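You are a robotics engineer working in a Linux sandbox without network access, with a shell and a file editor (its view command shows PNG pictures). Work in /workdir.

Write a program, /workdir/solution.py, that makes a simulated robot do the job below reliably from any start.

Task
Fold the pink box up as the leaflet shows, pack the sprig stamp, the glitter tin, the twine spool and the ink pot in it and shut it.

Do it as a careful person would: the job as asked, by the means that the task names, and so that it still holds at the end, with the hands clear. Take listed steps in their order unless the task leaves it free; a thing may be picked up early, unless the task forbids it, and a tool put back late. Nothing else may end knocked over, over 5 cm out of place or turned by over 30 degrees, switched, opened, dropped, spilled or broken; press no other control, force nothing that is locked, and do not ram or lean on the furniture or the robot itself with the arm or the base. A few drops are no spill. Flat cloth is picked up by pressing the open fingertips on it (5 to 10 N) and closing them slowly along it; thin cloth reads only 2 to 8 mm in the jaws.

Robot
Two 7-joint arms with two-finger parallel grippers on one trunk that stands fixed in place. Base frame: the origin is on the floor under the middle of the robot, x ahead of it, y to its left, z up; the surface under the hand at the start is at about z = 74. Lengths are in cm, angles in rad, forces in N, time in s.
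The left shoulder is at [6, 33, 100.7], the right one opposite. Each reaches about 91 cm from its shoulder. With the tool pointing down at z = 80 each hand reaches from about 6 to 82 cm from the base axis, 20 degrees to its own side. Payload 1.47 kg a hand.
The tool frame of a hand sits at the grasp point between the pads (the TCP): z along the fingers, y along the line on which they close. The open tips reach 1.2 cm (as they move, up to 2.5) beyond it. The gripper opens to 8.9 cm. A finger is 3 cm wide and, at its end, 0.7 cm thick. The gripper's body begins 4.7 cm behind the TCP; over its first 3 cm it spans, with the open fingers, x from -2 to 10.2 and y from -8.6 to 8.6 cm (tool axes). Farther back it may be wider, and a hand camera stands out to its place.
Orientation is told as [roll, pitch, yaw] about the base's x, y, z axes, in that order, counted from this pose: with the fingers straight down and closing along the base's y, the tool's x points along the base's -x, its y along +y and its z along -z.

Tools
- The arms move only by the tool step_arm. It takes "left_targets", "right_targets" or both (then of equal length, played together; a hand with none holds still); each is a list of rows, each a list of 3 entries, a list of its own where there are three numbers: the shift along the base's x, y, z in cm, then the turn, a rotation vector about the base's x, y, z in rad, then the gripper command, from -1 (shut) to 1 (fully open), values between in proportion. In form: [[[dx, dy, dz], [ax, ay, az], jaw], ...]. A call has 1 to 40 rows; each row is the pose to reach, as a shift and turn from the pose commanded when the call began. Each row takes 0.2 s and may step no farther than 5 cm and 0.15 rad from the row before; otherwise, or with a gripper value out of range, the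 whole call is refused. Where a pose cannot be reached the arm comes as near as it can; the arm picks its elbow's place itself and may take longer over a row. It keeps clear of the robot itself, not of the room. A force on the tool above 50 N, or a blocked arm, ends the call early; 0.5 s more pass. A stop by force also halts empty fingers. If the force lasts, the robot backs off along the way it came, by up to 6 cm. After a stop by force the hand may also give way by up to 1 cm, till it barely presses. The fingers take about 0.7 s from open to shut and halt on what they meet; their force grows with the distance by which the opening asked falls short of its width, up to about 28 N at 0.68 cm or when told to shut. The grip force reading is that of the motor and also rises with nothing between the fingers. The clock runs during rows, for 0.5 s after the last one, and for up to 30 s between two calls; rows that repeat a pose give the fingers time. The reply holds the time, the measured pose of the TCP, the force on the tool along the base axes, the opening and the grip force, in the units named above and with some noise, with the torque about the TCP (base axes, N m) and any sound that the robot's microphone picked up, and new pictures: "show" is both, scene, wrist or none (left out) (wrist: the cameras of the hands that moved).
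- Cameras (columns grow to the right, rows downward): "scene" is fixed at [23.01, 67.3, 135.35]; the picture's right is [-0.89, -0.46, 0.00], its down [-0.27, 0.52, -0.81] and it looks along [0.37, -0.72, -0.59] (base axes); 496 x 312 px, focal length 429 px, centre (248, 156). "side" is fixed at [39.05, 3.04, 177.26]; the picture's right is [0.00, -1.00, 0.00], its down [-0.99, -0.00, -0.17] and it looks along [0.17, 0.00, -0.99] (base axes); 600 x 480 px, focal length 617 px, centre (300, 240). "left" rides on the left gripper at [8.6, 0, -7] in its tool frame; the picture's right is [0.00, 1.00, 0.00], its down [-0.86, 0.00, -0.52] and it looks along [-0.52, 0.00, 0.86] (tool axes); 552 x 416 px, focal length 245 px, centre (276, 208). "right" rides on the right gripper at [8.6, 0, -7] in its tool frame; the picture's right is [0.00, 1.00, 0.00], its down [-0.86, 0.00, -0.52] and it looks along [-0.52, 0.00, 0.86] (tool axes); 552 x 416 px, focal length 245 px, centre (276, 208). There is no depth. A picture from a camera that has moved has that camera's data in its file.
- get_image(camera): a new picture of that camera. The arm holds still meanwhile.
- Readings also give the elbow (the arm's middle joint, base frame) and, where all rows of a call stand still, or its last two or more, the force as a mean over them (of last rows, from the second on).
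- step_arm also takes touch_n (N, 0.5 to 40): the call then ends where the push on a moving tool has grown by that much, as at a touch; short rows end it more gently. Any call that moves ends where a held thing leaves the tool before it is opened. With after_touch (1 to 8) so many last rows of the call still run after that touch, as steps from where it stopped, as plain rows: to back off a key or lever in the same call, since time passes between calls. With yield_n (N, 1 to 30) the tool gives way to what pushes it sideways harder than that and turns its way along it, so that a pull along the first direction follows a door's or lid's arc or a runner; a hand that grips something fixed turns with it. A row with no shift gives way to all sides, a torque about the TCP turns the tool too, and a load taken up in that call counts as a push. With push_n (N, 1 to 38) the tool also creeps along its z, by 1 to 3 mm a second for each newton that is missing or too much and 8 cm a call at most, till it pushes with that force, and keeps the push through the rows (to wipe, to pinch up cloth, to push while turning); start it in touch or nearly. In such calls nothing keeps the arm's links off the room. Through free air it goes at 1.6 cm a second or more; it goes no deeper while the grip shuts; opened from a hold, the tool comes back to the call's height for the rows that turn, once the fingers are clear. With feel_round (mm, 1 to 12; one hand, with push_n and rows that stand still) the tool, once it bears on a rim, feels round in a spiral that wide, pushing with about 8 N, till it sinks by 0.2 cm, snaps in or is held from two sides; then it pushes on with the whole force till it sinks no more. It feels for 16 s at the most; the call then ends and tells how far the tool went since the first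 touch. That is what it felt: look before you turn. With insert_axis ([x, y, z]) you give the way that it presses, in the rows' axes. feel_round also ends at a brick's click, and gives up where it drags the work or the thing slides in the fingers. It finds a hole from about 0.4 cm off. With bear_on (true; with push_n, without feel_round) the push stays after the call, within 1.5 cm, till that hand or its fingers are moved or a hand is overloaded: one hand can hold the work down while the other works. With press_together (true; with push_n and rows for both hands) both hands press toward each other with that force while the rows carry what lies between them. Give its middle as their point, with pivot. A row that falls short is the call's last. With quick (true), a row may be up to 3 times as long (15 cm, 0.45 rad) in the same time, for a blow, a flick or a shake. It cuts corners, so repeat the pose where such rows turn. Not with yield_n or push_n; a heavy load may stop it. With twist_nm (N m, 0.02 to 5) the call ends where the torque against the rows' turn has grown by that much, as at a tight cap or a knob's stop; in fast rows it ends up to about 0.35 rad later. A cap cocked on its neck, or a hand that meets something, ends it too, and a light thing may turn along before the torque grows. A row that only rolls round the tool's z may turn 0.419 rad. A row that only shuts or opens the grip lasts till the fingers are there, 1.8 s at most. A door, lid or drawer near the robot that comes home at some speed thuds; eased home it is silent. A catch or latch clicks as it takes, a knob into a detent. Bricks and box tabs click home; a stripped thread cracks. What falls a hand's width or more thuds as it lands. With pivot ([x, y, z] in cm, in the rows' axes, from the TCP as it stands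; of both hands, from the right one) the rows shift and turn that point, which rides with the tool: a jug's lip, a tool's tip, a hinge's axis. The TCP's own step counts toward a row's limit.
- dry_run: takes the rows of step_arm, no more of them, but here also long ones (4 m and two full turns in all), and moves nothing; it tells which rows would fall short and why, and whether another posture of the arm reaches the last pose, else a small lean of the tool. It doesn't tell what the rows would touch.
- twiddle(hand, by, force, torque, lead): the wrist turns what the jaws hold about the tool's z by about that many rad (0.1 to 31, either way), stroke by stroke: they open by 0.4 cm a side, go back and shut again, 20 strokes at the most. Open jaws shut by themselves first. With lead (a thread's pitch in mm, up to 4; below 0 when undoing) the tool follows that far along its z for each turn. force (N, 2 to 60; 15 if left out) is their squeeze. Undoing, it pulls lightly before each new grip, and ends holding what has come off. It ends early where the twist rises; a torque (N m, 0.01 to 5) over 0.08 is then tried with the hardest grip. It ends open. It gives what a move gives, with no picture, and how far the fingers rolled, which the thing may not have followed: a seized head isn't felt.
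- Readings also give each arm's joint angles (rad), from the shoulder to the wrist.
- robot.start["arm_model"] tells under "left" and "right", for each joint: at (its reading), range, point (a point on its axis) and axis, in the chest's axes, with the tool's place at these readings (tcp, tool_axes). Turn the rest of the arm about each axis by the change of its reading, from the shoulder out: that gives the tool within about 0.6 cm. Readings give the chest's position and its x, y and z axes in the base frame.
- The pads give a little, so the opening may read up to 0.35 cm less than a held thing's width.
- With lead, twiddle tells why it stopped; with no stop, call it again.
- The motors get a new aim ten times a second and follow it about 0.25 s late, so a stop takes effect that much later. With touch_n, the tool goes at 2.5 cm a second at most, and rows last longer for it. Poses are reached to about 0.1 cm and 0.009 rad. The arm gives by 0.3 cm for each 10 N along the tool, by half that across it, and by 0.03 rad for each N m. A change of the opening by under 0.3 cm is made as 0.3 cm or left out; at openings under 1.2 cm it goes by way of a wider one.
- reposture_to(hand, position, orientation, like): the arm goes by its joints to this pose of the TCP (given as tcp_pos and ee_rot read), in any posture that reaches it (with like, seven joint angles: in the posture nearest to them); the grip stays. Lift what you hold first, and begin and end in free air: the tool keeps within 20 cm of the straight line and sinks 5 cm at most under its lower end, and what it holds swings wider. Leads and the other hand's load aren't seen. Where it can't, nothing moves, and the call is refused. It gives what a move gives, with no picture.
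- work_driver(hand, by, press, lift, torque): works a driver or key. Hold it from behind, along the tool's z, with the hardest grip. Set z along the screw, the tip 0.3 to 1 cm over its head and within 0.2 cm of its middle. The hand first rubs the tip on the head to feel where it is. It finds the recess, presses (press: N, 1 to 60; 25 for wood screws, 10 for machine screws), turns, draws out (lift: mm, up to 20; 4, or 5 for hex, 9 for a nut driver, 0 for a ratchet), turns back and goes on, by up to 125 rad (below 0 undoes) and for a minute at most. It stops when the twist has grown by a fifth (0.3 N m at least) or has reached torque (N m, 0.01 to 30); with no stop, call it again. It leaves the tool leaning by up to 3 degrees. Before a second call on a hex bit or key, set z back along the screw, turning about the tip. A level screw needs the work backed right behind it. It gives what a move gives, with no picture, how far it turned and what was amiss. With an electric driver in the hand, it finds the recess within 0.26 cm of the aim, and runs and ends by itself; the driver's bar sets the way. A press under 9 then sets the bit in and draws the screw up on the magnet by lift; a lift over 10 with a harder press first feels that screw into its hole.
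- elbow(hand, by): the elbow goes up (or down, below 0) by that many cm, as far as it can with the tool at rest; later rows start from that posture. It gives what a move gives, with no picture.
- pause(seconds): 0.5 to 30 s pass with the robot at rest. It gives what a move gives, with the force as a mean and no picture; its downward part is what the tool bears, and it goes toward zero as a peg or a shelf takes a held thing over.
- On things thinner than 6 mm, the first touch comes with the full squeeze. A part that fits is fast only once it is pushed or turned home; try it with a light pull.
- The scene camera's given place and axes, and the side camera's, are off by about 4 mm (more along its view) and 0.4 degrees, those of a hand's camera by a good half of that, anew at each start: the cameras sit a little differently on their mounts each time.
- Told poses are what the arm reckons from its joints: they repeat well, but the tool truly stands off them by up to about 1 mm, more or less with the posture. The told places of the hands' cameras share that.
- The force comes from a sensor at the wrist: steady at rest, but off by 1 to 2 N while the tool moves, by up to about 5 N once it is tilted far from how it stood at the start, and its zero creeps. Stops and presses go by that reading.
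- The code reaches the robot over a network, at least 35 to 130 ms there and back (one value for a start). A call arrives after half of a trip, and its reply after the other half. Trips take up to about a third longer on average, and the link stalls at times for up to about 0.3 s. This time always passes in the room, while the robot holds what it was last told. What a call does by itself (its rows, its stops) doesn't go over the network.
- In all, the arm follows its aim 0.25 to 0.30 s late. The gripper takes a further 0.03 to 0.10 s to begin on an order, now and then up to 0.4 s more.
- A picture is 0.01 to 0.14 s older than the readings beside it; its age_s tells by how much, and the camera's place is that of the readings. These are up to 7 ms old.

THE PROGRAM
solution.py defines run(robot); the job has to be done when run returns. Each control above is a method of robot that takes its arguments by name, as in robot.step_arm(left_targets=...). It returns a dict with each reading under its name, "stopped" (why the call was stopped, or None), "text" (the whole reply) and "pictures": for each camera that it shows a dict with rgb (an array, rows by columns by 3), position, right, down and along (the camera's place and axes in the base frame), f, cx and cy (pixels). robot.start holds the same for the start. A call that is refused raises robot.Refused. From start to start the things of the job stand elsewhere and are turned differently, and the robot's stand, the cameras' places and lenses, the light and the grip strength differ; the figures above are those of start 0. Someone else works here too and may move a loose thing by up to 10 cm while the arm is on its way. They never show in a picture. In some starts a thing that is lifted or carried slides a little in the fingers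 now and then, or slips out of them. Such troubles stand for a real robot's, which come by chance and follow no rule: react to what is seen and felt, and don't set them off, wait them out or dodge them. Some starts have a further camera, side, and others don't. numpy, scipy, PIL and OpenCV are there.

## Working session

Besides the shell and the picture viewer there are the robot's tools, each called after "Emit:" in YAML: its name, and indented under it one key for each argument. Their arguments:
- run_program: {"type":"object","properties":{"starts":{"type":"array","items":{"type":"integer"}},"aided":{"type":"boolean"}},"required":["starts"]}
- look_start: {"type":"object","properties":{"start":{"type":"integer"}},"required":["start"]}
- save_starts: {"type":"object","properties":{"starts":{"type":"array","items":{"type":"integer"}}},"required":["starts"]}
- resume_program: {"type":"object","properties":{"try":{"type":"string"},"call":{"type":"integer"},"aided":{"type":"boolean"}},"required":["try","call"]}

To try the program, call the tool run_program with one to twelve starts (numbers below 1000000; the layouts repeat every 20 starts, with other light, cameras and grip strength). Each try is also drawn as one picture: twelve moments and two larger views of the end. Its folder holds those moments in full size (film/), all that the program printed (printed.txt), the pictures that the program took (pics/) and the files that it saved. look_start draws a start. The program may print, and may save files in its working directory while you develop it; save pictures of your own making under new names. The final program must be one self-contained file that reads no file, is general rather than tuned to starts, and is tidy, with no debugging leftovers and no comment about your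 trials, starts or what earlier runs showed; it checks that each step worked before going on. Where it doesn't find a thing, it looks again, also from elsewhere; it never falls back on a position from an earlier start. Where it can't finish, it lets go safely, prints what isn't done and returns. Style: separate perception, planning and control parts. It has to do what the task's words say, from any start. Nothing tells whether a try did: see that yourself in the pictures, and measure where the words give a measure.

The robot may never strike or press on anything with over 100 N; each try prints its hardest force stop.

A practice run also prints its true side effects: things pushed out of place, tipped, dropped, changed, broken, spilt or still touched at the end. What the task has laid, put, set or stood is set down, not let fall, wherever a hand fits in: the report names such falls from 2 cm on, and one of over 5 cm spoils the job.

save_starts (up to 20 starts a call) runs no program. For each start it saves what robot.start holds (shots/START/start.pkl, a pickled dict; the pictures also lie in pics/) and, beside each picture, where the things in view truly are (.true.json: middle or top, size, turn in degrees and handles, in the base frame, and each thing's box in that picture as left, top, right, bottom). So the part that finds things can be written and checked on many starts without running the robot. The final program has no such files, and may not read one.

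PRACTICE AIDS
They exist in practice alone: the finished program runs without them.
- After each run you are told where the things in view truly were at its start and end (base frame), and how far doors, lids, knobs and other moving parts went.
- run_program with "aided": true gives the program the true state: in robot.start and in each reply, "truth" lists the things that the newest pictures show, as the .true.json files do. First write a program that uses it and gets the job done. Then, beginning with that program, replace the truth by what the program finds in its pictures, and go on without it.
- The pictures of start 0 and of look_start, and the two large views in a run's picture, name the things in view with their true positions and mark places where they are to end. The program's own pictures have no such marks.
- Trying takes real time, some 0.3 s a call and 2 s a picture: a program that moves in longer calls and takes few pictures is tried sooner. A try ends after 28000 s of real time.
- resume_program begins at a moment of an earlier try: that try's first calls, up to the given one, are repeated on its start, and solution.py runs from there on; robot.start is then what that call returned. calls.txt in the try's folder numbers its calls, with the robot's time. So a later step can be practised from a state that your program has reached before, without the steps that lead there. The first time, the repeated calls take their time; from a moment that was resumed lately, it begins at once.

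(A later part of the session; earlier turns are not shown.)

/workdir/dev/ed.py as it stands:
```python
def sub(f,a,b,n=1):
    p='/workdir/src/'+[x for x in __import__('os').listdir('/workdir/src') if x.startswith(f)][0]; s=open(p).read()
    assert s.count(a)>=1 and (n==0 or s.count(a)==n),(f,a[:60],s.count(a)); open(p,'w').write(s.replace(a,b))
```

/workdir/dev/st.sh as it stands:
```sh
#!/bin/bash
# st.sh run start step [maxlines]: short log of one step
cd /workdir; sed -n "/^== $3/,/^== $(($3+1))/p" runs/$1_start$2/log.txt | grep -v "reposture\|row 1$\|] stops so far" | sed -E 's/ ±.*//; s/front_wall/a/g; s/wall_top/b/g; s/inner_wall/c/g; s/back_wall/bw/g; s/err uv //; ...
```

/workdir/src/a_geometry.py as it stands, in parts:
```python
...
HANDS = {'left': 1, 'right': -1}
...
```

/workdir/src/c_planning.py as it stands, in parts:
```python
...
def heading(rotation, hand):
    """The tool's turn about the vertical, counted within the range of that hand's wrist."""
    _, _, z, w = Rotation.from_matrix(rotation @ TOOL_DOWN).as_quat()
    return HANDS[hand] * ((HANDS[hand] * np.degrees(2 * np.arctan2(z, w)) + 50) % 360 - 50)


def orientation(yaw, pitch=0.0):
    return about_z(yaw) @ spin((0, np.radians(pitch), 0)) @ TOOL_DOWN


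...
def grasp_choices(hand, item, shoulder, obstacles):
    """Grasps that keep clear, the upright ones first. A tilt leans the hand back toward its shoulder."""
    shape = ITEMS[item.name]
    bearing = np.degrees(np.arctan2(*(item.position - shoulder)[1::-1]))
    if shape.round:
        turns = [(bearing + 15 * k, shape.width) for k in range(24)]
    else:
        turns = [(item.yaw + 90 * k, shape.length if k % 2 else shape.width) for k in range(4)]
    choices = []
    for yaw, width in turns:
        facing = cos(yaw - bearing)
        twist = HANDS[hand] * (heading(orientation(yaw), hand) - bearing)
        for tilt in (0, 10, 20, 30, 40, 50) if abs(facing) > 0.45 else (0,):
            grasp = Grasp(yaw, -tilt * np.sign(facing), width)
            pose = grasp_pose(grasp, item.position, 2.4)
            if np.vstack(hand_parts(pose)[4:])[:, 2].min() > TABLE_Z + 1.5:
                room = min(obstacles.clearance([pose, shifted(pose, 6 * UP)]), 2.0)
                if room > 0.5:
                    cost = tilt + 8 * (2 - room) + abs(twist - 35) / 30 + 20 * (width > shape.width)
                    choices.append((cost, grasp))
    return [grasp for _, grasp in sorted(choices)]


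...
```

```bash
cd /workdir; python3 - <<'E'
exec(open('/workdir/dev/ed.py').read())
sub('c', """        twist = HANDS[hand] * (heading(orientation(yaw), hand) - bearing)
""", """        turn = HANDS[hand] * heading(orientation(yaw), hand)
        if not -25 < turn < 280:
            continue
        twist = turn - HANDS[hand] * bearing
""")
sub('c', "abs(twist - 35) / 30", "abs(twist - 60) / 30")
E
dev/st.sh 070 36 0 14; dev/st.sh 070 36 1 30; for s in 2 4 9 20 21; do echo "## $s"; dev/st.sh 070 $s 3 14 | cut -c1-110;  dev/st.sh 070 $s 6 8; done
```

```text
== 0 (call 1, t 1)
 survey v2 box [51.4 2.7] 299.0 [0.09 0.02] yaw 0.0 sta[ 53. -34.]e0.4/0.86 tin[63. 28.]e0.5/0.83 spo[ 83. -28.]e0.4/0.76 pot[56. 34.]e0.4/0.75
 pick v3 right sprig stamp [ 53.31 -34.5 ] yaw 308 tilt 0 w 4.00 [ 0.31 -0.1 ]
!!: the fingers did not close on the glitter tin
== 0 (call 34, t 44)
 survey v6 box [51.5 2.6] 299.0 [0.1 0.19] yaw -0.0 sta[ 45. -42.]e0.4/0.92 tin[57. 27.]e0.6/0.81 spo[ 83. -28.]e0.4/0.79 pot[56. 35.]e0.4/0.75
 pick v7 left glitter tin [56.45 27.18] yaw 54 tilt 0 w 4.24 [-0.15 0.38]
v8 c52 F ag 0.99 [0. 0.23] yaw 0.1 
 survey v10 box [52.8 3.6] 281.7 [0.07 0.07] yaw -0.3 sta[ 45. -42.]e0.3/0.92 tin[46. 33.]e0.5/0.82 spo[ 83. -28.]e0.4/0.81 pot[56. 35.]e0.4/0.75
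v11 c62 F ag 0.99 [-0.02 0.26] yaw -0.4 
 survey v13 box [53.3 4.3] 275.7 [-0.08 -0.36] yaw -0.3 sta[ 45. -42.]e0.4/0.92 tin[46. 33.]e0.5/0.81 spo[ 83. -28.]e0.4/0.78 pot[56. 35.]e0.5/0.75
v14 c72 F ag 0.99 [-0.07 0.3 ] yaw -0.4 
 survey v16 box [53.6 4.2] 273.0 [ 0.05 -0.2 ] yaw 0.0 sta[ 45. -42.]e0.4/0.91 spo[ 83. -28.]e0.4/0.82 tin[46. 33.]e0.5/0.81 pot[56. 35.]e0.5/0.75
 calib v22 [-0.02 -0.06] yaw 0.4 [-0.22 -0.06 -0.24 -0.17 -0.02 -0.66] [-0.35 0.01 -0.33 0.1 0.44 -0.52] edge 35.3 ends -48 48 [73.55 10.5 ]
== 1 (call 102, t 167)
 survey v24 box [53.6 4.1] 273.4 [ 0.03 -0.07] yaw 0.4 Ffe=1/? Fbe=0/? Nfe=1/0 Nbe=-4/0
v25 c107 F ag 0.99 [-0.02 -0.08] yaw 0.4 
 survey v27 box [53.7 3.9] 271.9 [ 0.03 -0.15] yaw 0.9 Ffe=1/? Fbe=1/? Nfe=2/0 Nbe=-4/0
v28 c116 L ag 1.00 [ 0.2 -0.14] yaw 0.6 
v29 c119 F ag 0.99 [-0.07 0.21] yaw 1.1 Ffe=1/0
v30 c129 F ag 0.99 [-0.07 0.2 ] yaw 0.7 Ffe=89/90
v31 c132 F ag 0.99 [-0.08 -0.19] yaw 0.6 Nfe=0/0
v32 c142 F ag 0.99 [-0.1 -0.12] yaw 1.0 Nfe=89/90
v33 c150 F ag 0.98 [-0.1 -0.07] yaw 0.6 
v34 c154 L ag 1.00 [0.22 0.42] yaw 0.9 Fbe=-1/0
v35 c164 L ag 0.99 [0.23 0.43] yaw 0.9 Fbe=-1/-0
v36 c174 L ag 1.00 [0.19 0.48] yaw 1.0 Fbe=9/10
v37 c184 L ag 1.00 [0.25 0.5 ] yaw 1.0 Fbe=12/14
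v38 c194 L ag 1.00 [0.22 0.46] yaw 1.1 Fbe=13/15
!!: the far back ear does not stand
== 1 (call 207, t 458)
 survey v40 box [53.9 3.9] 272.1 [-0.03 -0.12] yaw 0.1 Ffe=89/? Fbe=90/? Nfe=88/90 Nbe=-3/0
v41 c211 L ag 0.99 [ 0.06 -0.22] yaw 0.3 
v42 c214 F ag 0.99 [-0.07 0.13] yaw 0.2 Ffe=90/90
v43 c217 F ag 0.99 [-0.11 -0.19] yaw 0.2 Nfe=89/90
v44 c225 F ag 0.99 [-0.07 -0.11] yaw -0.3 
v45 c229 L ag 1.00 [0.22 0.41] yaw 0.1 Fbe=89/89
v46 c232 L ag 1.00 [ 0.07 -0.22] yaw 0.2 Nbe=-1/0
v47 c242 L ag 1.00 [-0.03 -0.18] yaw 0.7 Nbe=92/92
== 2 (call 248, t 542)
## 2
== 3 (call 355, t 770)
 survey v70 box [43.9 7.3] 269.3 [ 0.37 -0.13] yaw -0.7 bw=-0/? flap=1/0 Fwing=-1/? Nwing=-9/0
v71 c363 F ag 0.98 [-0.4 -0.14] yaw 0.1 
 survey v73 box [43.7 7. ] 268.9 [ 0.29 -0.11] yaw -1.1 bw=0/? flap=0/0 Fwing=-1/0 Nwing=-14/0
v74 c372 F ag 0.98 [-0.45 -0.11] yaw -0.6 
 survey v76 box [43.6 7.2] 268.1 [ 0.31 -0.2 ] yaw -0.9 bw=7/? Nwing=-14/0
v77 c384 L ag 1.00 [0.08 0.05] yaw -0.0 bw=8/8 Nwing=-14/0
v78 c395 L ag 0.98 [-0.05 0.13] yaw -0.2 base=6/? bw=0/8 Fwing=40/41 Nwing=-14/0
v79 c401 L ag 0.97 [-0.08 0.12] yaw -0.1 base=7/? bw=0/8 Fwing=92/91 Nwing=-14/0
v80 c407 L ag 0.98 [-0.22 0.31] yaw 0.3 bw=10/8 Nwing=-14/0
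v81 c414 L ag 0.99 [-0.33 0.17] yaw -0.2 base=3/? bw=0/8 Nwing=42/40
v82 c420 L ag 0.99 [-0.27 0.17] yaw -0.4 base=8/? bw=0/8 Nwing=96/93
v83 c426 L ag 0.97 [-0.2 0.39] yaw -0.1 bw=8/8
v84 c433 L ag 0.98 [-0.11 0.37] yaw -0.4 base=-0/? bw=0/8 flap=58/55
== 6 (call 566, t 1182)
 survey v119 box [45.5 7.3] 268.6 [ 0.09 -0.23] yaw -0.4 bw=41/? lid=2/0 flap=56/54
v120 c570 F ag 0.97 [-0.01 0.14] yaw -1.6 bw=35/43 lid=11/?
v121 c578 F ag 0.97 [0.08 0.1 ] yaw -0.8 lid=72/72 flap=50/54
v122 c581 F ag 0.96 [0.01 0.16] yaw -0.7 lid=82/83 flap=68/91
 survey v124 box [45.5 7.9] 267.2 [ 0.28 -0.13] yaw -0.8 bw=87/? lid=97/94 flap=64/85
v125 c596 F ag 0.98 [ 0.04 -0.25] yaw -0.8 bw=87/88 lid=96/94 flap=85/85
The box is folded, packed and shut.
## 4
== 3 (call 312, t 641)
 survey v58 box [48.7 5.6] 271.6 [0.08 0.06] yaw -0.4 bw=-0/? flap=5/0 Fwing=-1/? Nwing=-8/0
v59 c318 F ag 0.99 [-0.06 -0.06] yaw -0.7 
 survey v61 box [48. 5.6] 269.7 [0.07 0.07] yaw -0.3 bw=0/? flap=2/0 Fwing=-3/? Nwing=-15/0
v62 c327 F ag 0.99 [-0.04 -0.04] yaw -0.6 
 survey v64 box [47.9 5.7] 268.9 [0.05 0. ] yaw -0.1 bw=8/? Nwing=-15/0
v65 c339 L ag 0.99 [ 0.18 -0.07] yaw -0.4 bw=10/9 Nwing=-15/0
v66 c350 L ag 0.98 [ 0.12 -0.02] yaw -0.5 base=5/? bw=0/8 Fwing=45/44 Nwing=-15/0
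v67 c356 L ag 0.98 [ 0.06 -0.06] yaw -0.4 base=5/? bw=0/8 Fwing=94/93 Nwing=-15/0
v68 c362 L ag 0.99 [-0.04 0.29] yaw -0.0 bw=10/9 Nwing=-15/0
v69 c369 L ag 0.99 [-0.17 0.03] yaw 0.0 base=-1/? bw=0/8 Nwing=39/39
v70 c375 L ag 1.00 [-0.04 0.05] yaw -0.2 base=8/? bw=0/8 Nwing=94/93
v71 c381 L ag 0.98 [0.07 0.22] yaw -0.2 bw=8/9
v72 c388 L ag 0.98 [0.17 0.21] yaw -0.2 base=8/? bw=0/8 flap=56/54
== 6 (call 504, t 1012)
 survey v104 box [50.4 5.9] 268.7 [ 0.06 -0.06] yaw -1.3 b=90/84 bw=41/? lid=2/0 flap=56/54
v105 c508 F ag 0.99 [0.02 0.12] yaw -0.9 b=90/84 bw=42/43 lid=2/?
v106 c516 F ag 0.98 [0.04 0.16] yaw -0.4 b=90/84 lid=72/72 flap=56/54
v107 c519 F ag 0.95 [0.05 0.24] yaw -0.5 b=90/84 lid=82/83 flap=82/91
 survey v109 box [50.4 6.1] 267.9 [ 0.1 -0. ] yaw -1.1 b=90/84 bw=85/? lid=95/94 flap=63/85
v110 c532 F ag 0.98 [ 0.13 -0.12] yaw -1.0 b=90/84 bw=86/88 lid=95/94 flap=85/85
The box is folded, packed and shut.
## 9
== 3 (call 259, t 545)
 survey v47 box [45.1 -6.4] 84.9 [0. 0.15] yaw -0.1 bw=-0/? flap=5/0 Fwing=1/? Nwing=1/0
v48 c267 F ag 0.98 [-0.41 -0.05] yaw -1.1 
 survey v50 box [44.7 -6.7] 90.5 [0.08 0.08] yaw 0.5 bw=-0/? flap=6/0 Fwing=2/0 Nwing=1/0
v51 c276 F ag 0.98 [-0.35 -0.12] yaw -0.5 
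 survey v53 box [44.9 -6.7] 89.6 [0.09 0.18] yaw 0.6 bw=8/? flap=6/0
v54 c288 L ag 1.00 [0.21 0.12] yaw 0.6 bw=8/9 flap=6/0
v55 c299 L ag 0.99 [0.18 0. ] yaw 0.3 base=8/? bw=0/8 flap=6/0 Fwing=45/43
v56 c305 L ag 0.99 [ 0.12 -0. ] yaw 0.2 base=8/? bw=0/8 flap=6/0 Fwing=94/92
v57 c311 L ag 1.00 [0.04 0.11] yaw 0.3 bw=8/9 flap=6/0
v58 c318 L ag 0.99 [-0.05 -0. ] yaw 0.1 base=6/? bw=0/8 flap=6/0 Nwing=38/39
v59 c324 L ag 0.99 [-0.02 -0.01] yaw 0.3 base=7/? bw=0/8 flap=6/0 Nwing=96/95
v60 c330 L ag 0.98 [0.17 0.26] yaw 0.5 bw=8/9 flap=6/0
v61 c337 L ag 0.99 [0.14 0.06] yaw 0.3 base=4/? bw=0/8 flap=58/55
== 6 (call 463, t 934)
 survey v93 box [45.2 -7.1] 88.8 [0.08 0.08] yaw -0.2 bw=42/? lid=2/0 flap=58/55
v94 c467 F ag 0.96 [-0.32 0.17] yaw -0.6 bw=41/43 lid=2/?
v95 c475 F ag 0.98 [-0.41 0.05] yaw -0.7 lid=73/72 flap=58/55
v96 c478 F ag 0.98 [-0.24 0.15] yaw 0.3 lid=83/83 flap=96/91
 survey v98 box [45.3 -7.7] 88.1 [0.01 0.07] yaw 0.1 bw=87/? lid=91/94 flap=66/86
v99 c491 F ag 0.98 [0.06 0.04] yaw 0.4 bw=87/88 lid=95/94 flap=85/86
The box is folded, packed and shut.
## 20
== 3 (call 353, t 776)
 survey v59 box [55. 3.1] 272.6 [0.03 0.01] yaw -0.4 bw=0/? flap=1/0 Fwing=0/? Nwing=-2/0
v60 c359 F ag 0.99 [-0.11 -0.25] yaw -0.4 
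 survey v62 box [54.2 3.6] 270.0 [ 0.03 -0.01] yaw -0.0 bw=0/? flap=1/0 Fwing=2/? Nwing=-0/0
v63 c368 F ag 0.99 [-0.15 -0.28] yaw 0.3 
 survey v65 box [54.2 3.9] 270.0 [ 0.04 -0.04] yaw -0.0 bw=9/?
v66 c380 L ag 1.00 [0.16 0.23] yaw 0.3 bw=8/10
v67 c391 L ag 1.00 [0.21 0.06] yaw -0.1 base=9/? bw=0/9 Fwing=39/39
v68 c397 L ag 1.00 [0.13 0.06] yaw 0.1 base=6/? bw=0/9 Fwing=91/90
v69 c403 L ag 1.00 [0.08 0.1 ] yaw -0.4 bw=9/10
v70 c410 L ag 0.99 [0.04 0.05] yaw 0.1 base=4/? bw=0/9 Nwing=40/38
v71 c416 L ag 0.99 [0.14 0.03] yaw -0.1 base=9/? bw=0/9 Nwing=97/95
v72 c422 L ag 0.98 [0.11 0.22] yaw 0.2 bw=10/10
v73 c429 L ag 0.98 [0. 0.22] yaw 0.0 base=0/? bw=0/9 flap=59/56
== 6 (call 555, t 1173)
 survey v108 box [59.6 4. ] 269.5 [ 0.11 -0.14] yaw 0.5 bw=39/? lid=5/0 flap=61/56
v109 c559 F ag 0.98 [-0. -0.01] yaw -0.5 bw=36/43 lid=9/?
v110 c567 F ag 0.99 [-0.1 -0.06] yaw -1.2 lid=73/72 flap=61/56
v111 c570 F ag 0.99 [-0.09 -0.08] yaw -1.4 lid=83/84 flap=90/91
 survey v113 box [59.6 4.8] 268.4 [ 0.04 -0.13] yaw 0.4 bw=87/? lid=88/95 flap=61/85
v114 c583 F ag 0.98 [ 0.04 -0.09] yaw 0.4 bw=87/87 lid=96/95 flap=85/85
The box is folded, packed and shut.
## 21
== 3 (call 352, t 725)
 survey v64 box [54.9 4.1] 270.4 [ 0.11 -0.01] yaw -0.6 bw=0/? flap=3/0 Fwing=2/? Nwing=2/0
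v65 c358 F ag 0.97 [ 0.13 -0.04] yaw -0.2 
 survey v67 box [53.9 3.7] 269.8 [ 0.04 -0.08] yaw -0.2 bw=-0/? flap=2/0 Fwing=1/? Nwing=-7/0
v68 c367 F ag 0.97 [-0.15 -0.1 ] yaw -0.7 
 survey v70 box [53.9 3.7] 269.1 [ 0.06 -0.11] yaw 0.1 bw=7/? Nwing=-7/0
v71 c379 L ag 1.00 [0.01 0.03] yaw 0.1 bw=8/9 Nwing=-7/0
v72 c390 L ag 0.99 [0.05 0.11] yaw -0.2 base=6/? bw=0/8 Fwing=42/42 Nwing=-7/0
v73 c396 L ag 0.99 [-0.03 0.09] yaw -0.0 base=6/? bw=0/8 Fwing=92/92 Nwing=-7/0
v74 c402 L ag 0.99 [-0.16 0.36] yaw 0.2 bw=11/9 Nwing=-7/0
v75 c409 L ag 0.99 [-0.22 0.06] yaw 0.3 base=-0/? bw=0/9 Nwing=40/38
v76 c415 L ag 0.99 [-0.12 0.03] yaw 0.0 base=4/? bw=0/9 Nwing=96/95
v77 c421 L ag 0.98 [-0.02 0.38] yaw 0.2 bw=9/9
v78 c428 L ag 0.98 [-0.05 0.29] yaw -0.0 base=-4/? bw=0/9 flap=57/54
== 6 (call 570, t 1136)
 survey v113 box [55.1 3.6] 269.0 [ 0.04 -0.1 ] yaw 0.0 bw=39/? lid=3/0 flap=54/54
v114 c574 F ag 0.98 [-0.03 0.32] yaw -0.3 bw=41/43 lid=4/?
v115 c582 F ag 0.96 [-0.13 0.23] yaw -1.3 lid=72/72 flap=54/54
v116 c585 F ag 0.97 [-0.1 0.36] yaw -1.4 lid=82/84 flap=84/91
 survey v118 box [54.9 3.6] 268.7 [0.08 0.01] yaw -0.3 bw=88/? lid=91/95 flap=61/85
v119 c598 F ag 0.98 [ 0.34 -0.31] yaw -0.3 bw=87/87 lid=94/95 flap=84/85
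The box is folded, packed and shut.
```

```bash
cd /workdir; wc -l src/*.py; cat dev/build.sh
```

```text
   241 src/a_geometry.py
   385 src/b_perception.py
   198 src/c_planning.py
   387 src/d_folding.py
   162 src/e_control.py
   124 src/f_bench.py
   136 src/g_items.py
   465 src/h_job.py
  2098 total
#!/bin/bash
# build.sh final | build.sh "dict(state=..., last=..)"
cd /workdir
cat src/*.py > solution.py
if [ "$1" != final ]; then echo -e "\nDEV = ${1:-dict()}" >> solution.py; cat dev/harness.py >> solution.py; fi
python3 -m py_compile solution.py && wc -l solution.py
```

```bash
cd /workdir; cat src/h_job.py
```

```text
class Folder:
    """The steps of the leaflet. Each looks at the box first, so that it can be taken up again."""
    SIDE_STATES = [sweep(name + ' side', 96) for name in SIDES]
    CHAIN_STATES = [chain(wall, curl, curl) for wall in range(0, 91, 10) for curl in range(0, 91, 9)]
    TRAY = {**chain(90, 90, 90), 'near side': 90.0, 'far side': 90.0}

    def __init__(self, bench, carrier):
        self.bench, self.arms, self.carrier = bench, bench.arms, carrier

    @property
    def box(self):
        return self.bench.box

    def square_up(self, *choices, place=work_place):
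        """Surveys the table, clears the work zone, and slides the box to its place unless it lies there."""
        bench = self.bench
        for slack in (1.0, 1.0, 1.5, 2.0, 2.5):
            bench.survey(*choices)
            goal = place(self.box, bench.room)
            if not bench.packed and place is work_place:
                self.carrier.clear_for(goal)
            if all(abs(goal[name] - self.box[name]) < limit * slack
                   for name, limit in (('x', 0.8), ('y', 2.0), ('yaw', 3.0))):
                return
            if slack > 2:
                raise Setback('the box does not follow the fingers')
            if self.box['front wall'] > 80:
                self.slide_tray(goal)
            else:
                self.slide_blank(goal)
            bench.box = goal

    def slide_blank(self, goal):
        bench = self.bench
        spots = {bench.front_hand: (-2.0, TO_LID), bench.lid_hand: (19.0, TO_FRONT)}
        for hand, spot in spots.items():
            bench.travel(hand, dragging(self.box, goal, *spot)[0])
        bench.look(bench.front_hand, drift=1.0)
        self.arms.move_both({hand: dragging(self.box, goal, *spot) for hand, spot in spots.items()})
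        self.arms.move_both({hand: easing_off(self.arms.pose(hand), 8) for hand in HANDS})

    def grip_front_wall(self):
        bench, hand = self.bench, self.bench.front_hand
        bench.travel(hand, on_front_wall(self.box, 4, 12))
        bench.look(hand)
        self.arms.move(hand, [on_front_wall(self.box, opening, z) for opening, z in (
            (3, 8), (3, 6), (3, 4), (3, 1.8), (1.6, 1.8), (1.6, 1.8))] + [on_front_wall(self.box, 0.25)] * 4)
        if not 0.6 < self.arms.pose(hand).opening < 1.5:
            raise Setback('the fingers did not close on the front wall')

    def free_front_wall(self):
        self.arms.move(self.bench.front_hand, [on_front_wall(self.box, 3)] * 3 + [on_front_wall(self.box, 3, 9)])

    def slide_tray(self, goal):
        self.grip_front_wall()
        self.arms.move(self.bench.front_hand,
                       dwell([on_front_wall(stage, 0.25) for stage in slide_stages(self.box, goal)]))
        self.bench.box = goal
        self.free_front_wall()

    def prepare(self):
        self.square_up()
        self.bench.calibrate()

    def hold_base(self, hand, v, force):
        how = {'lean': 35, 'toward': TO_FRONT if v > 0 else TO_LID}
        self.bench.travel(hand, tool(self.box, (0, v, 8), **how))
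        self.bench.look(hand)
        self.arms.move(hand, pressing(self.box, (0, v), CARD, force, **how))
        self.check_push(hand, force)

    def check_push(self, hand, force):
        if self.arms.strain(hand)[2] < 0.45 * force:
            raise Setback(f'the {hand} hand found nothing to press on')

    def lift_edge(self, hand, leaf, top, squeeze, curl):
        self.arms.glide({hand: leaf.beside(9.0, 4.0)})
        self.arms.move(hand, leaf.landing())
        floor = self.arms.pose(hand).position[2] - leaf.pad(0, 0).position[2]
        self.arms.move(hand, leaf.lifting(np.clip(floor, -0.15, 0.2), top, squeeze, curl))

    def overfold(self, hand, leaf, angle, seconds):
        """Card springs back to about six tenths of the angle at which it was held."""
        self.arms.move(hand, leaf.beside(9.0) + leaf.folding(angle))
        if seconds:
            self.arms.wait(seconds)
        self.arms.move(hand, leaf.leaving(angle))

    def fold_ears(self):
        bench = self.bench
        self.square_up(*(sweep(f'{side} {end} ear') for side in SIDES for end in ('front', 'back')))
        for end, worker, holder, v in (('front', bench.front_hand, bench.lid_hand, 7),
                                       ('back', bench.lid_hand, bench.front_hand, -7)):
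            self.hold_base(holder, v, 20)
            for side in SIDES:
                self.fold_ear(worker, side, end)
            bench.travel(worker, tool(self.box, (0, -3 * v, 14), opening=OPEN))
            bench.let_up(holder)
            bench.travel(holder, tool(self.box, (0, 3 * v, 14), opening=OPEN))

    def fold_ear(self, hand, side, end):
        name, angle = f'{side} {end} ear', 152.0
        for attempt in range(5):
            self.bench.travel(hand, ear_leaf(self.box, side, end).viewpoint())
            self.bench.look(hand, sweep(name))
            if self.box[name] > 82 - 2 * attempt:
                return
            leaf = ear_leaf(self.box, side, end)
            if self.box[name] < 15:
                self.lift_edge(hand, leaf, 35, 0.4 + 0.15 * attempt, -0.2)
                self.arms.move(hand, leaf.beside(3.0, 0.4))
            elif self.box[name] > 70:
                angle = min(angle + 8, 166)
            self.overfold(hand, leaf, angle, 12)
            self.bench.expect({name: 90.0})
        raise Setback(f'the {name} does not stand')

    def raise_side(self, name):
        bench, hand = self.bench, self.bench.front_hand
        bench.travel(hand, Side(self.box, name).viewpoint())
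        bench.look(hand, sweep(name + ' side', 88))
        side = Side(self.box, name)
        self.arms.move(hand, side.raising())
        bench.expect({name + ' side': 90.0})
        return side

    def crease_sides(self):
        for name in SIDES:
            if self.box[name + ' side'] < 40:
                side = self.raise_side(name)
                self.arms.wait(8)
                self.arms.move(self.bench.front_hand, side.leaving())
                self.bench.expect({name + ' side': 53.0})

    def look_at_front_wall(self):
        self.bench.travel(self.bench.front_hand, FrontWall(self.box).viewpoint())
        self.bench.look(self.bench.front_hand, *self.SIDE_STATES, self.CHAIN_STATES, drift=0.3)
        return FrontWall(self.box)

    def loosen_front_wall(self):
        """Gets the inner wall's edge off the table, which takes a firm hold on the base."""
        arms, hand = self.arms, self.bench.front_hand
        for attempt in range(6):
            wall = self.look_at_front_wall()
            if wall.edge_height > 2.8:
                return
            self.lift_edge(hand, wall.leaf, 40, 0.45 + 0.15 * (attempt % 3), 0.5)
            arms.wait(1)
            arms.move(hand, wall.coaxing_up())
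            arms.wait(4)
            arms.move(hand, wall.coaxing_off())
            self.bench.expect(chain(25, 10, 2))
        raise Setback('the front wall does not come off the table')

    def hold_sides_up(self):
        """The sides spring back, so the lid hand ends up pressing on both back ears."""
        bench, arms, front, back = self.bench, self.arms, self.bench.front_hand, self.bench.lid_hand
        self.raise_side('near')
        bench.let_up(back, 8)
        bench.travel(back, tool(self.box, (0, 20, 14), opening=OPEN))
        bench.travel(back, tool(self.box, (0, 20, 14), camera=TO_LID, opening=OPEN))
        bench.travel(back, on_back_ears(self.box, 8))
        bench.look(back, sweep('near side', 96), sweep('far side', 88))
        if self.box['near side'] < 78 or self.box['far side'] < 35:
            raise Setback('a side did not come up')
        seen = self.box
        arms.move(back, taking_near_side(seen))
        self.check_push(back, 6)
        bench.let_up(front)
        self.raise_side('far')
        arms.move(back, taking_both_sides(seen))
        self.check_push(back, 20)
        bench.let_up(front)

    def roll_front_wall(self):
        """Pushes the front wall over until its inner wall stays curled toward the tray."""
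        arms, hand = self.arms, self.bench.front_hand
        for _ in range(4):
            wall = self.look_at_front_wall()
            if not self.sides_stand():
                raise Setback('a side has got away')
            if wall.curl > 75:
                return
            arms.move(hand, wall.rolling())
            arms.wait(10)
            arms.move(hand, wall.rolling_off())
            self.bench.expect(chain(51, 45, 50))
        raise Setback('the inner wall does not curl over')

    def pinch_front_wall(self):
        """The pinch traps the front ears, which frees the lid hand."""
        bench, arms = self.bench, self.arms
        arms.move(bench.front_hand, FrontWall(self.box).pinching())
        if not 0.7 < arms.pose(bench.front_hand).opening < 2.2:
            raise Setback('the fingers did not close on the front wall')
        bench.expect(self.TRAY)
        bench.let_up(bench.lid_hand, 8)

    def lock_tabs(self):
        """Presses on the wall top. The pinch is eased meanwhile, so that the tabs can sink into their slots."""
        bench, arms, front, back = self.bench, self.arms, self.bench.front_hand, self.bench.lid_hand
        wall, arms.sounds = FrontWall(self.box), ''
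        aside = shifted(wall.locking()[0], self.box.axes @ (0, 22, 2))
        bench.travel(back, shifted(arms.aim[back], self.box.axes @ (0, 10, 2)))
        bench.travel(back, aside)
        arms.move(back, wall.locking())
        for opening in (1.4, 0.6, 1.4, 0.6, 1.4):
            arms.bear_down(back, 38)
            arms.move(front, [wall.astride(opening)] * 4)
            if opening > 1 and self.tabs_clicked():
                break
        arms.bear_down(back, 36)
        arms.move(front, [wall.astride(3)] * 3 + [wall.astride(3, 9)])
        if not self.tabs_clicked():
            arms.move(front, wall.helping_to_lock())
            bench.let_up(front, 5)
        bench.let_up(back, 5)
        arms.glide({back: [aside]})
        bench.rest(back)

    def tabs_clicked(self):
        return self.arms.sounds.count('click') >= 2

    def sides_stand(self):
        return min(self.box[name + ' side'] for name in SIDES) > 74

    def tray_stands(self):
        wall = self.look_at_front_wall()
        return self.sides_stand() and self.box['front wall'] > 68 and sum(wall.angles) > 205

    def close_tray(self):
        self.square_up(*self.SIDE_STATES, self.CHAIN_STATES)
        if self.box['front wall'] < 65 or not self.tray_stands():
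            self.hold_base(self.bench.lid_hand, 6, 25)
            self.crease_sides()
            self.loosen_front_wall()
            self.hold_sides_up()
            self.roll_front_wall()
            self.pinch_front_wall()
            self.lock_tabs()
            if not self.tray_stands():
                raise Setback('the inner wall has sprung out')
        self.bench.expect(self.TRAY)

    def float_lid(self):
        """Rocking the tray toward the lid sets the back crease a little, so that the lid floats."""
        bench, hand = self.bench, self.bench.front_hand
        for top in (38, 42, 46, None):
            if self.box['back wall'] > 6:
                return
            if top is None:
                raise Setback('the lid does not float')
            self.grip_front_wall()
            rocks = list(np.linspace(0, top, 11))
            self.arms.move(hand, dwell([on_front_wall(self.box, 0.25, rock=rock) for rock in rocks]))
            self.arms.wait(4)
            self.arms.move(hand, dwell([on_front_wall(self.box, 0.25, rock=rock) for rock in reversed(rocks)]))
            self.free_front_wall()
            bench.expect({'back wall': 9.0})
            bench.survey(sweep('back wall', 24))

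    def fold_lid_leaves(self):
        targets = {'far wing': (161.0, 12, 88), 'near wing': (161.0, 12, 88), 'flap': (114.0, 0, 47)}
        self.square_up(sweep('back wall', 24), *map(sweep, targets))
        self.float_lid()
        for name, target in targets.items():
            self.fold_lid_leaf(name, *target)

    def fold_lid_leaf(self, name, angle, seconds, enough):
        """One hand gets under the leaf; the other presses the lid flat, which pries the leaf up."""
        bench, arms, front, back = self.bench, self.arms, self.bench.front_hand, self.bench.lid_hand
        bench.travel(front, tool(self.box, (0, 18, 6), 35))
        floating, flat = self.box['back wall'], self.box[name] < 47
        if flat:
            bench.travel(back, prying(self.box, name)[0][0])
            bench.look(back, sweep('back wall', 24))
            arms.move(back, dwell(prying(self.box, name)[0], 1))
        arms.move(front, pressing(self.box, (0, 18), CARD, 25, gaps=(3.5, 2.5, 1.8, 1.2, 0.7, 0.3), lean=35))
        bench.expect({'back wall': 0.0, 'base': floating})
        try:
            self.check_push(front, 25)
            if flat:
                _, up, out = prying(self.box, name)
                arms.move(back, dwell(up, 12))
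                arms.move(back, out)
                bench.expect({name: 45.0})
            for attempt in range(4):
                bench.travel(back, lid_leaf(self.box, name).viewpoint())
                bench.look(back, sweep(name), sweep('base', 24), drift=0.25)
                if self.box[name] > enough - attempt:
                    break
                if self.box[name] < 15 or attempt == 3:
                    raise Setback(f'the {name} does not come up')
                self.overfold(back, lid_leaf(self.box, name), angle + 3 * attempt, seconds)
                bench.expect({name: (0.58 if seconds else 0.48) * angle})
        finally:
            bench.expect({'back wall': floating, 'base': 0.0})
        bench.let_up(front, 5)

    def raise_back_wall(self):
        bench, arms, hand = self.bench, self.arms, self.bench.lid_hand
        self.square_up(sweep('back wall', 88), place=packing_place)
        if self.box['back wall'] < 34:
            self.grip_front_wall()
            bench.travel(hand, wedge(self.box, (0, 34, 9)))
            arms.move(hand, [wedge(self.box, (0, v, 0.9)) for v in (34, 26.4)]
                      + dwell([under_lid(self.box, angle) for angle in range(6, 102, 5)]))
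            arms.wait(12)
            arms.move(hand, [under_lid(self.box, angle) for angle in range(93, 36, -8)] + [under_lid(self.box, 37, 22)])
            self.free_front_wall()
            bench.expect({'back wall': 45.0})
            bench.survey(sweep('back wall', 88))
        if self.box['back wall'] < 34:
            raise Setback('the back wall does not stay up')


class Closer:
    """Shuts the lid: one hand guides the back wall and the lid, the other tucks the flap in."""

    def __init__(self, bench, folder):
        self.bench, self.arms, self.folder = bench, bench.arms, folder
        self.tuck, self.tries = 98.0, 0
        self.states = [{'back wall': float(back), 'lid': float(lid)}
                       for back in range(32, 97, 8) for lid in range(0, 97, 8)]

    def lid_slope(self):
        return 180 - self.bench.box['back wall'] - self.bench.box['lid']

    def is_shut(self):
        """Judged from above first, and then from close beside the box."""
        bench, hand = self.bench, self.bench.front_hand
        bench.survey(self.states, sweep('flap'))
        if self.lid_slope() > 25:
            return False
        bench.expect({'back wall': 87.0, 'lid': 93.0, 'flap': 85.0})
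        bench.travel(hand, Pose(bench.box.origin + (-6, 0, 15), orientation(15 * HANDS[hand]), OPEN))
        bench.look(hand, sweep('lid', 96, 64), sweep('back wall', 96, 72), sweep('flap'))
        bench.rest(hand)
        return bench.box['back wall'] > 78 and self.lid_slope() < 5

    def shut(self):
        if self.tries and self.is_shut():
            return
        self.tries += 1
        self.folder.square_up(self.states, sweep('flap'), place=packing_place)
        self.bring_lid_over()
        self.tuck_flap()
        self.press_home()
        self.arms.wait(5)
        if not self.is_shut():
            self.tuck += 3
            raise Setback('the lid has not stayed shut')

    def bring_lid_over(self):
        bench, arms, front, back = self.bench, self.arms, self.bench.front_hand, self.bench.lid_hand
        bench.travel(front, tool(bench.box, (0, -8, 11), 42))
        bench.look(front, self.states)
        plan = Closing(bench.box)
        arms.move(front, plan.holding(26))
        self.folder.check_push(front, 26)
        bench.travel(back, plan.behind_lid(30, 0, 22))
        arms.move(back, plan.swinging())
        held = arms.pose(front)._replace(opening=0.0)
        arms.move(front, [held] + [plan.guard(v, z) for v, z in (
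            (-7.2, 5.5), (-7.2, 5.8), (-8.6, 5.7), (-9.2, 4.2), (-9.2, 2.7))])
        arms.move(back, dwell([plan.cap(slope) for slope in (35, 30, 25, 21, 19)]))
        arms.move(front, dwell([plan.guard(v, 2.7) for v in (-8.9, -8.6, -8.4)]))
        arms.move(front, [plan.guard(-11, 2.7), plan.on_flap(19, 35, 8), plan.on_flap(19, 0, 6)])
        bench.expect({'back wall': 90.0, 'lid': 71.0})

    def tuck_flap(self):
        bench, front, back = self.bench, self.bench.front_hand, self.bench.lid_hand
        bench.look(front, sweep('lid', 88, 48), sweep('flap'), drift=0.1)
        if abs(bench.box['back wall'] + bench.box['lid'] - 161) > 9:
            raise Setback('the lid has not come down')
        plan = Closing(bench.box)
        stages = [(19, flap, 25) for flap in (15, 30, 38, 45, 52, 60, 68, 76, 84, 90, 94, self.tuck, self.tuck)]
        stages += [(17, self.tuck, 28), (15, self.tuck, 31), (13, self.tuck - 1, 34), (11, self.tuck - 2, 34)]
        forces = [np.interp(flap, (45, 100), (0, 8)) + (slope < 19) for slope, flap, _ in stages]
        self.arms.move_both({
            front: dwell([plan.on_flap(slope, flap, lean=lean, force=force)
                          for (slope, flap, lean), force in zip(stages, forces)]),
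            back: dwell([plan.cap(slope, force=0.8 * force) for (slope, _, _), force in zip(stages, forces)])})
        pose = self.arms.aim[front]
        self.arms.move_both({front: [shifted(pose, bench.box.axes @ shift) for shift in (
            (0, -1.5, 0.2), (0, -4, 0.5), (0, -8, 4))], back: [plan.cap(11)] * 3})
        bench.expect({'back wall': 87.0, 'lid': 83.0, 'flap': 90.0})

    def press_home(self):
        bench, arms, back = self.bench, self.arms, self.bench.lid_hand
        bench.look(bench.front_hand, sweep('lid', 88, 48), sweep('flap'), drift=0.1)
        if bench.box['flap'] < 55:
            raise Setback('the flap has not gone in')
        plan = Closing(bench.box)
        arms.move(back, dwell([plan.cap(slope) for slope in (9, 7, 5, 3, 1.5, 0, -1.5)]))
        arms.wait(8)
        pose = arms.aim[back]
        arms.move(back, [shifted(pose, bench.box.axes @ shift) for shift in ((0, 0.5, 0.3), (0, 0.5, 0.3), (0, 1, 10))])
        bench.expect({'back wall': 88.0, 'lid': 92.0})


# ======================================================================================
# The job
# ======================================================================================

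class Job:
    def __init__(self, robot):
        self.setbacks = (Setback, robot.Refused)
        self.bench = Bench(robot)
        self.carrier = Carrier(self.bench)
        self.folder = Folder(self.bench, self.carrier)
        self.closer = Closer(self.bench, self.folder)

    def steps(self):
        """Each step with the number of attempts that it gets."""
        return [('lay the blank square', self.folder.prepare, 8),
                ('fold the ears up', self.folder.fold_ears, 4),
                ('raise the sides and roll the front wall in', self.folder.close_tray, 4),
                ('fold the wings and the flap up', self.folder.fold_lid_leaves, 5),
                ('raise the back wall', self.folder.raise_back_wall, 4),
                ('pack the items', self.carrier.pack, 10),
                ('shut the lid', self.closer.shut, 4)]

    def withdraw(self):
        """Lets go of everything and draws each low hand back along its fingers."""
        arms = self.bench.arms
        for _ in range(2):
            try:
                self.carrier.let_go()
                paths = {}
                for hand in HANDS:
                    pose = arms.pose(hand)
                    if 0.3 < pose.opening < 3:
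                        pose = pose._replace(opening=3.0)
                    back = -pose.rotation[:, 2] * 9 * (pose.position[2] < TABLE_Z + 25)
                    paths[hand] = [pose] * 3 + [shifted(pose, back * share) for share in (0.1, 0.4, 0.7, 1)]
                arms.move_both(paths)
                self.bench.rest(*HANDS)
                return
            except self.setbacks as trouble:
                print(f'While drawing back: {trouble}')

    def attempt(self, title, step, attempts):
        for _ in range(attempts):
            try:
                step()
                return True
            except self.setbacks as trouble:
                print(f'Could not {title} yet: {trouble}')
                self.withdraw()
        return False

    def run(self):
        steps = self.steps()
        for index, step in enumerate(steps):
            if not self.attempt(*step):
                print('Not done: ' + '; '.join(title for title, _, _ in steps[index:]))
                return
        print('The box is folded, packed and shut.')


def run(robot):
    Job(robot).run()
```

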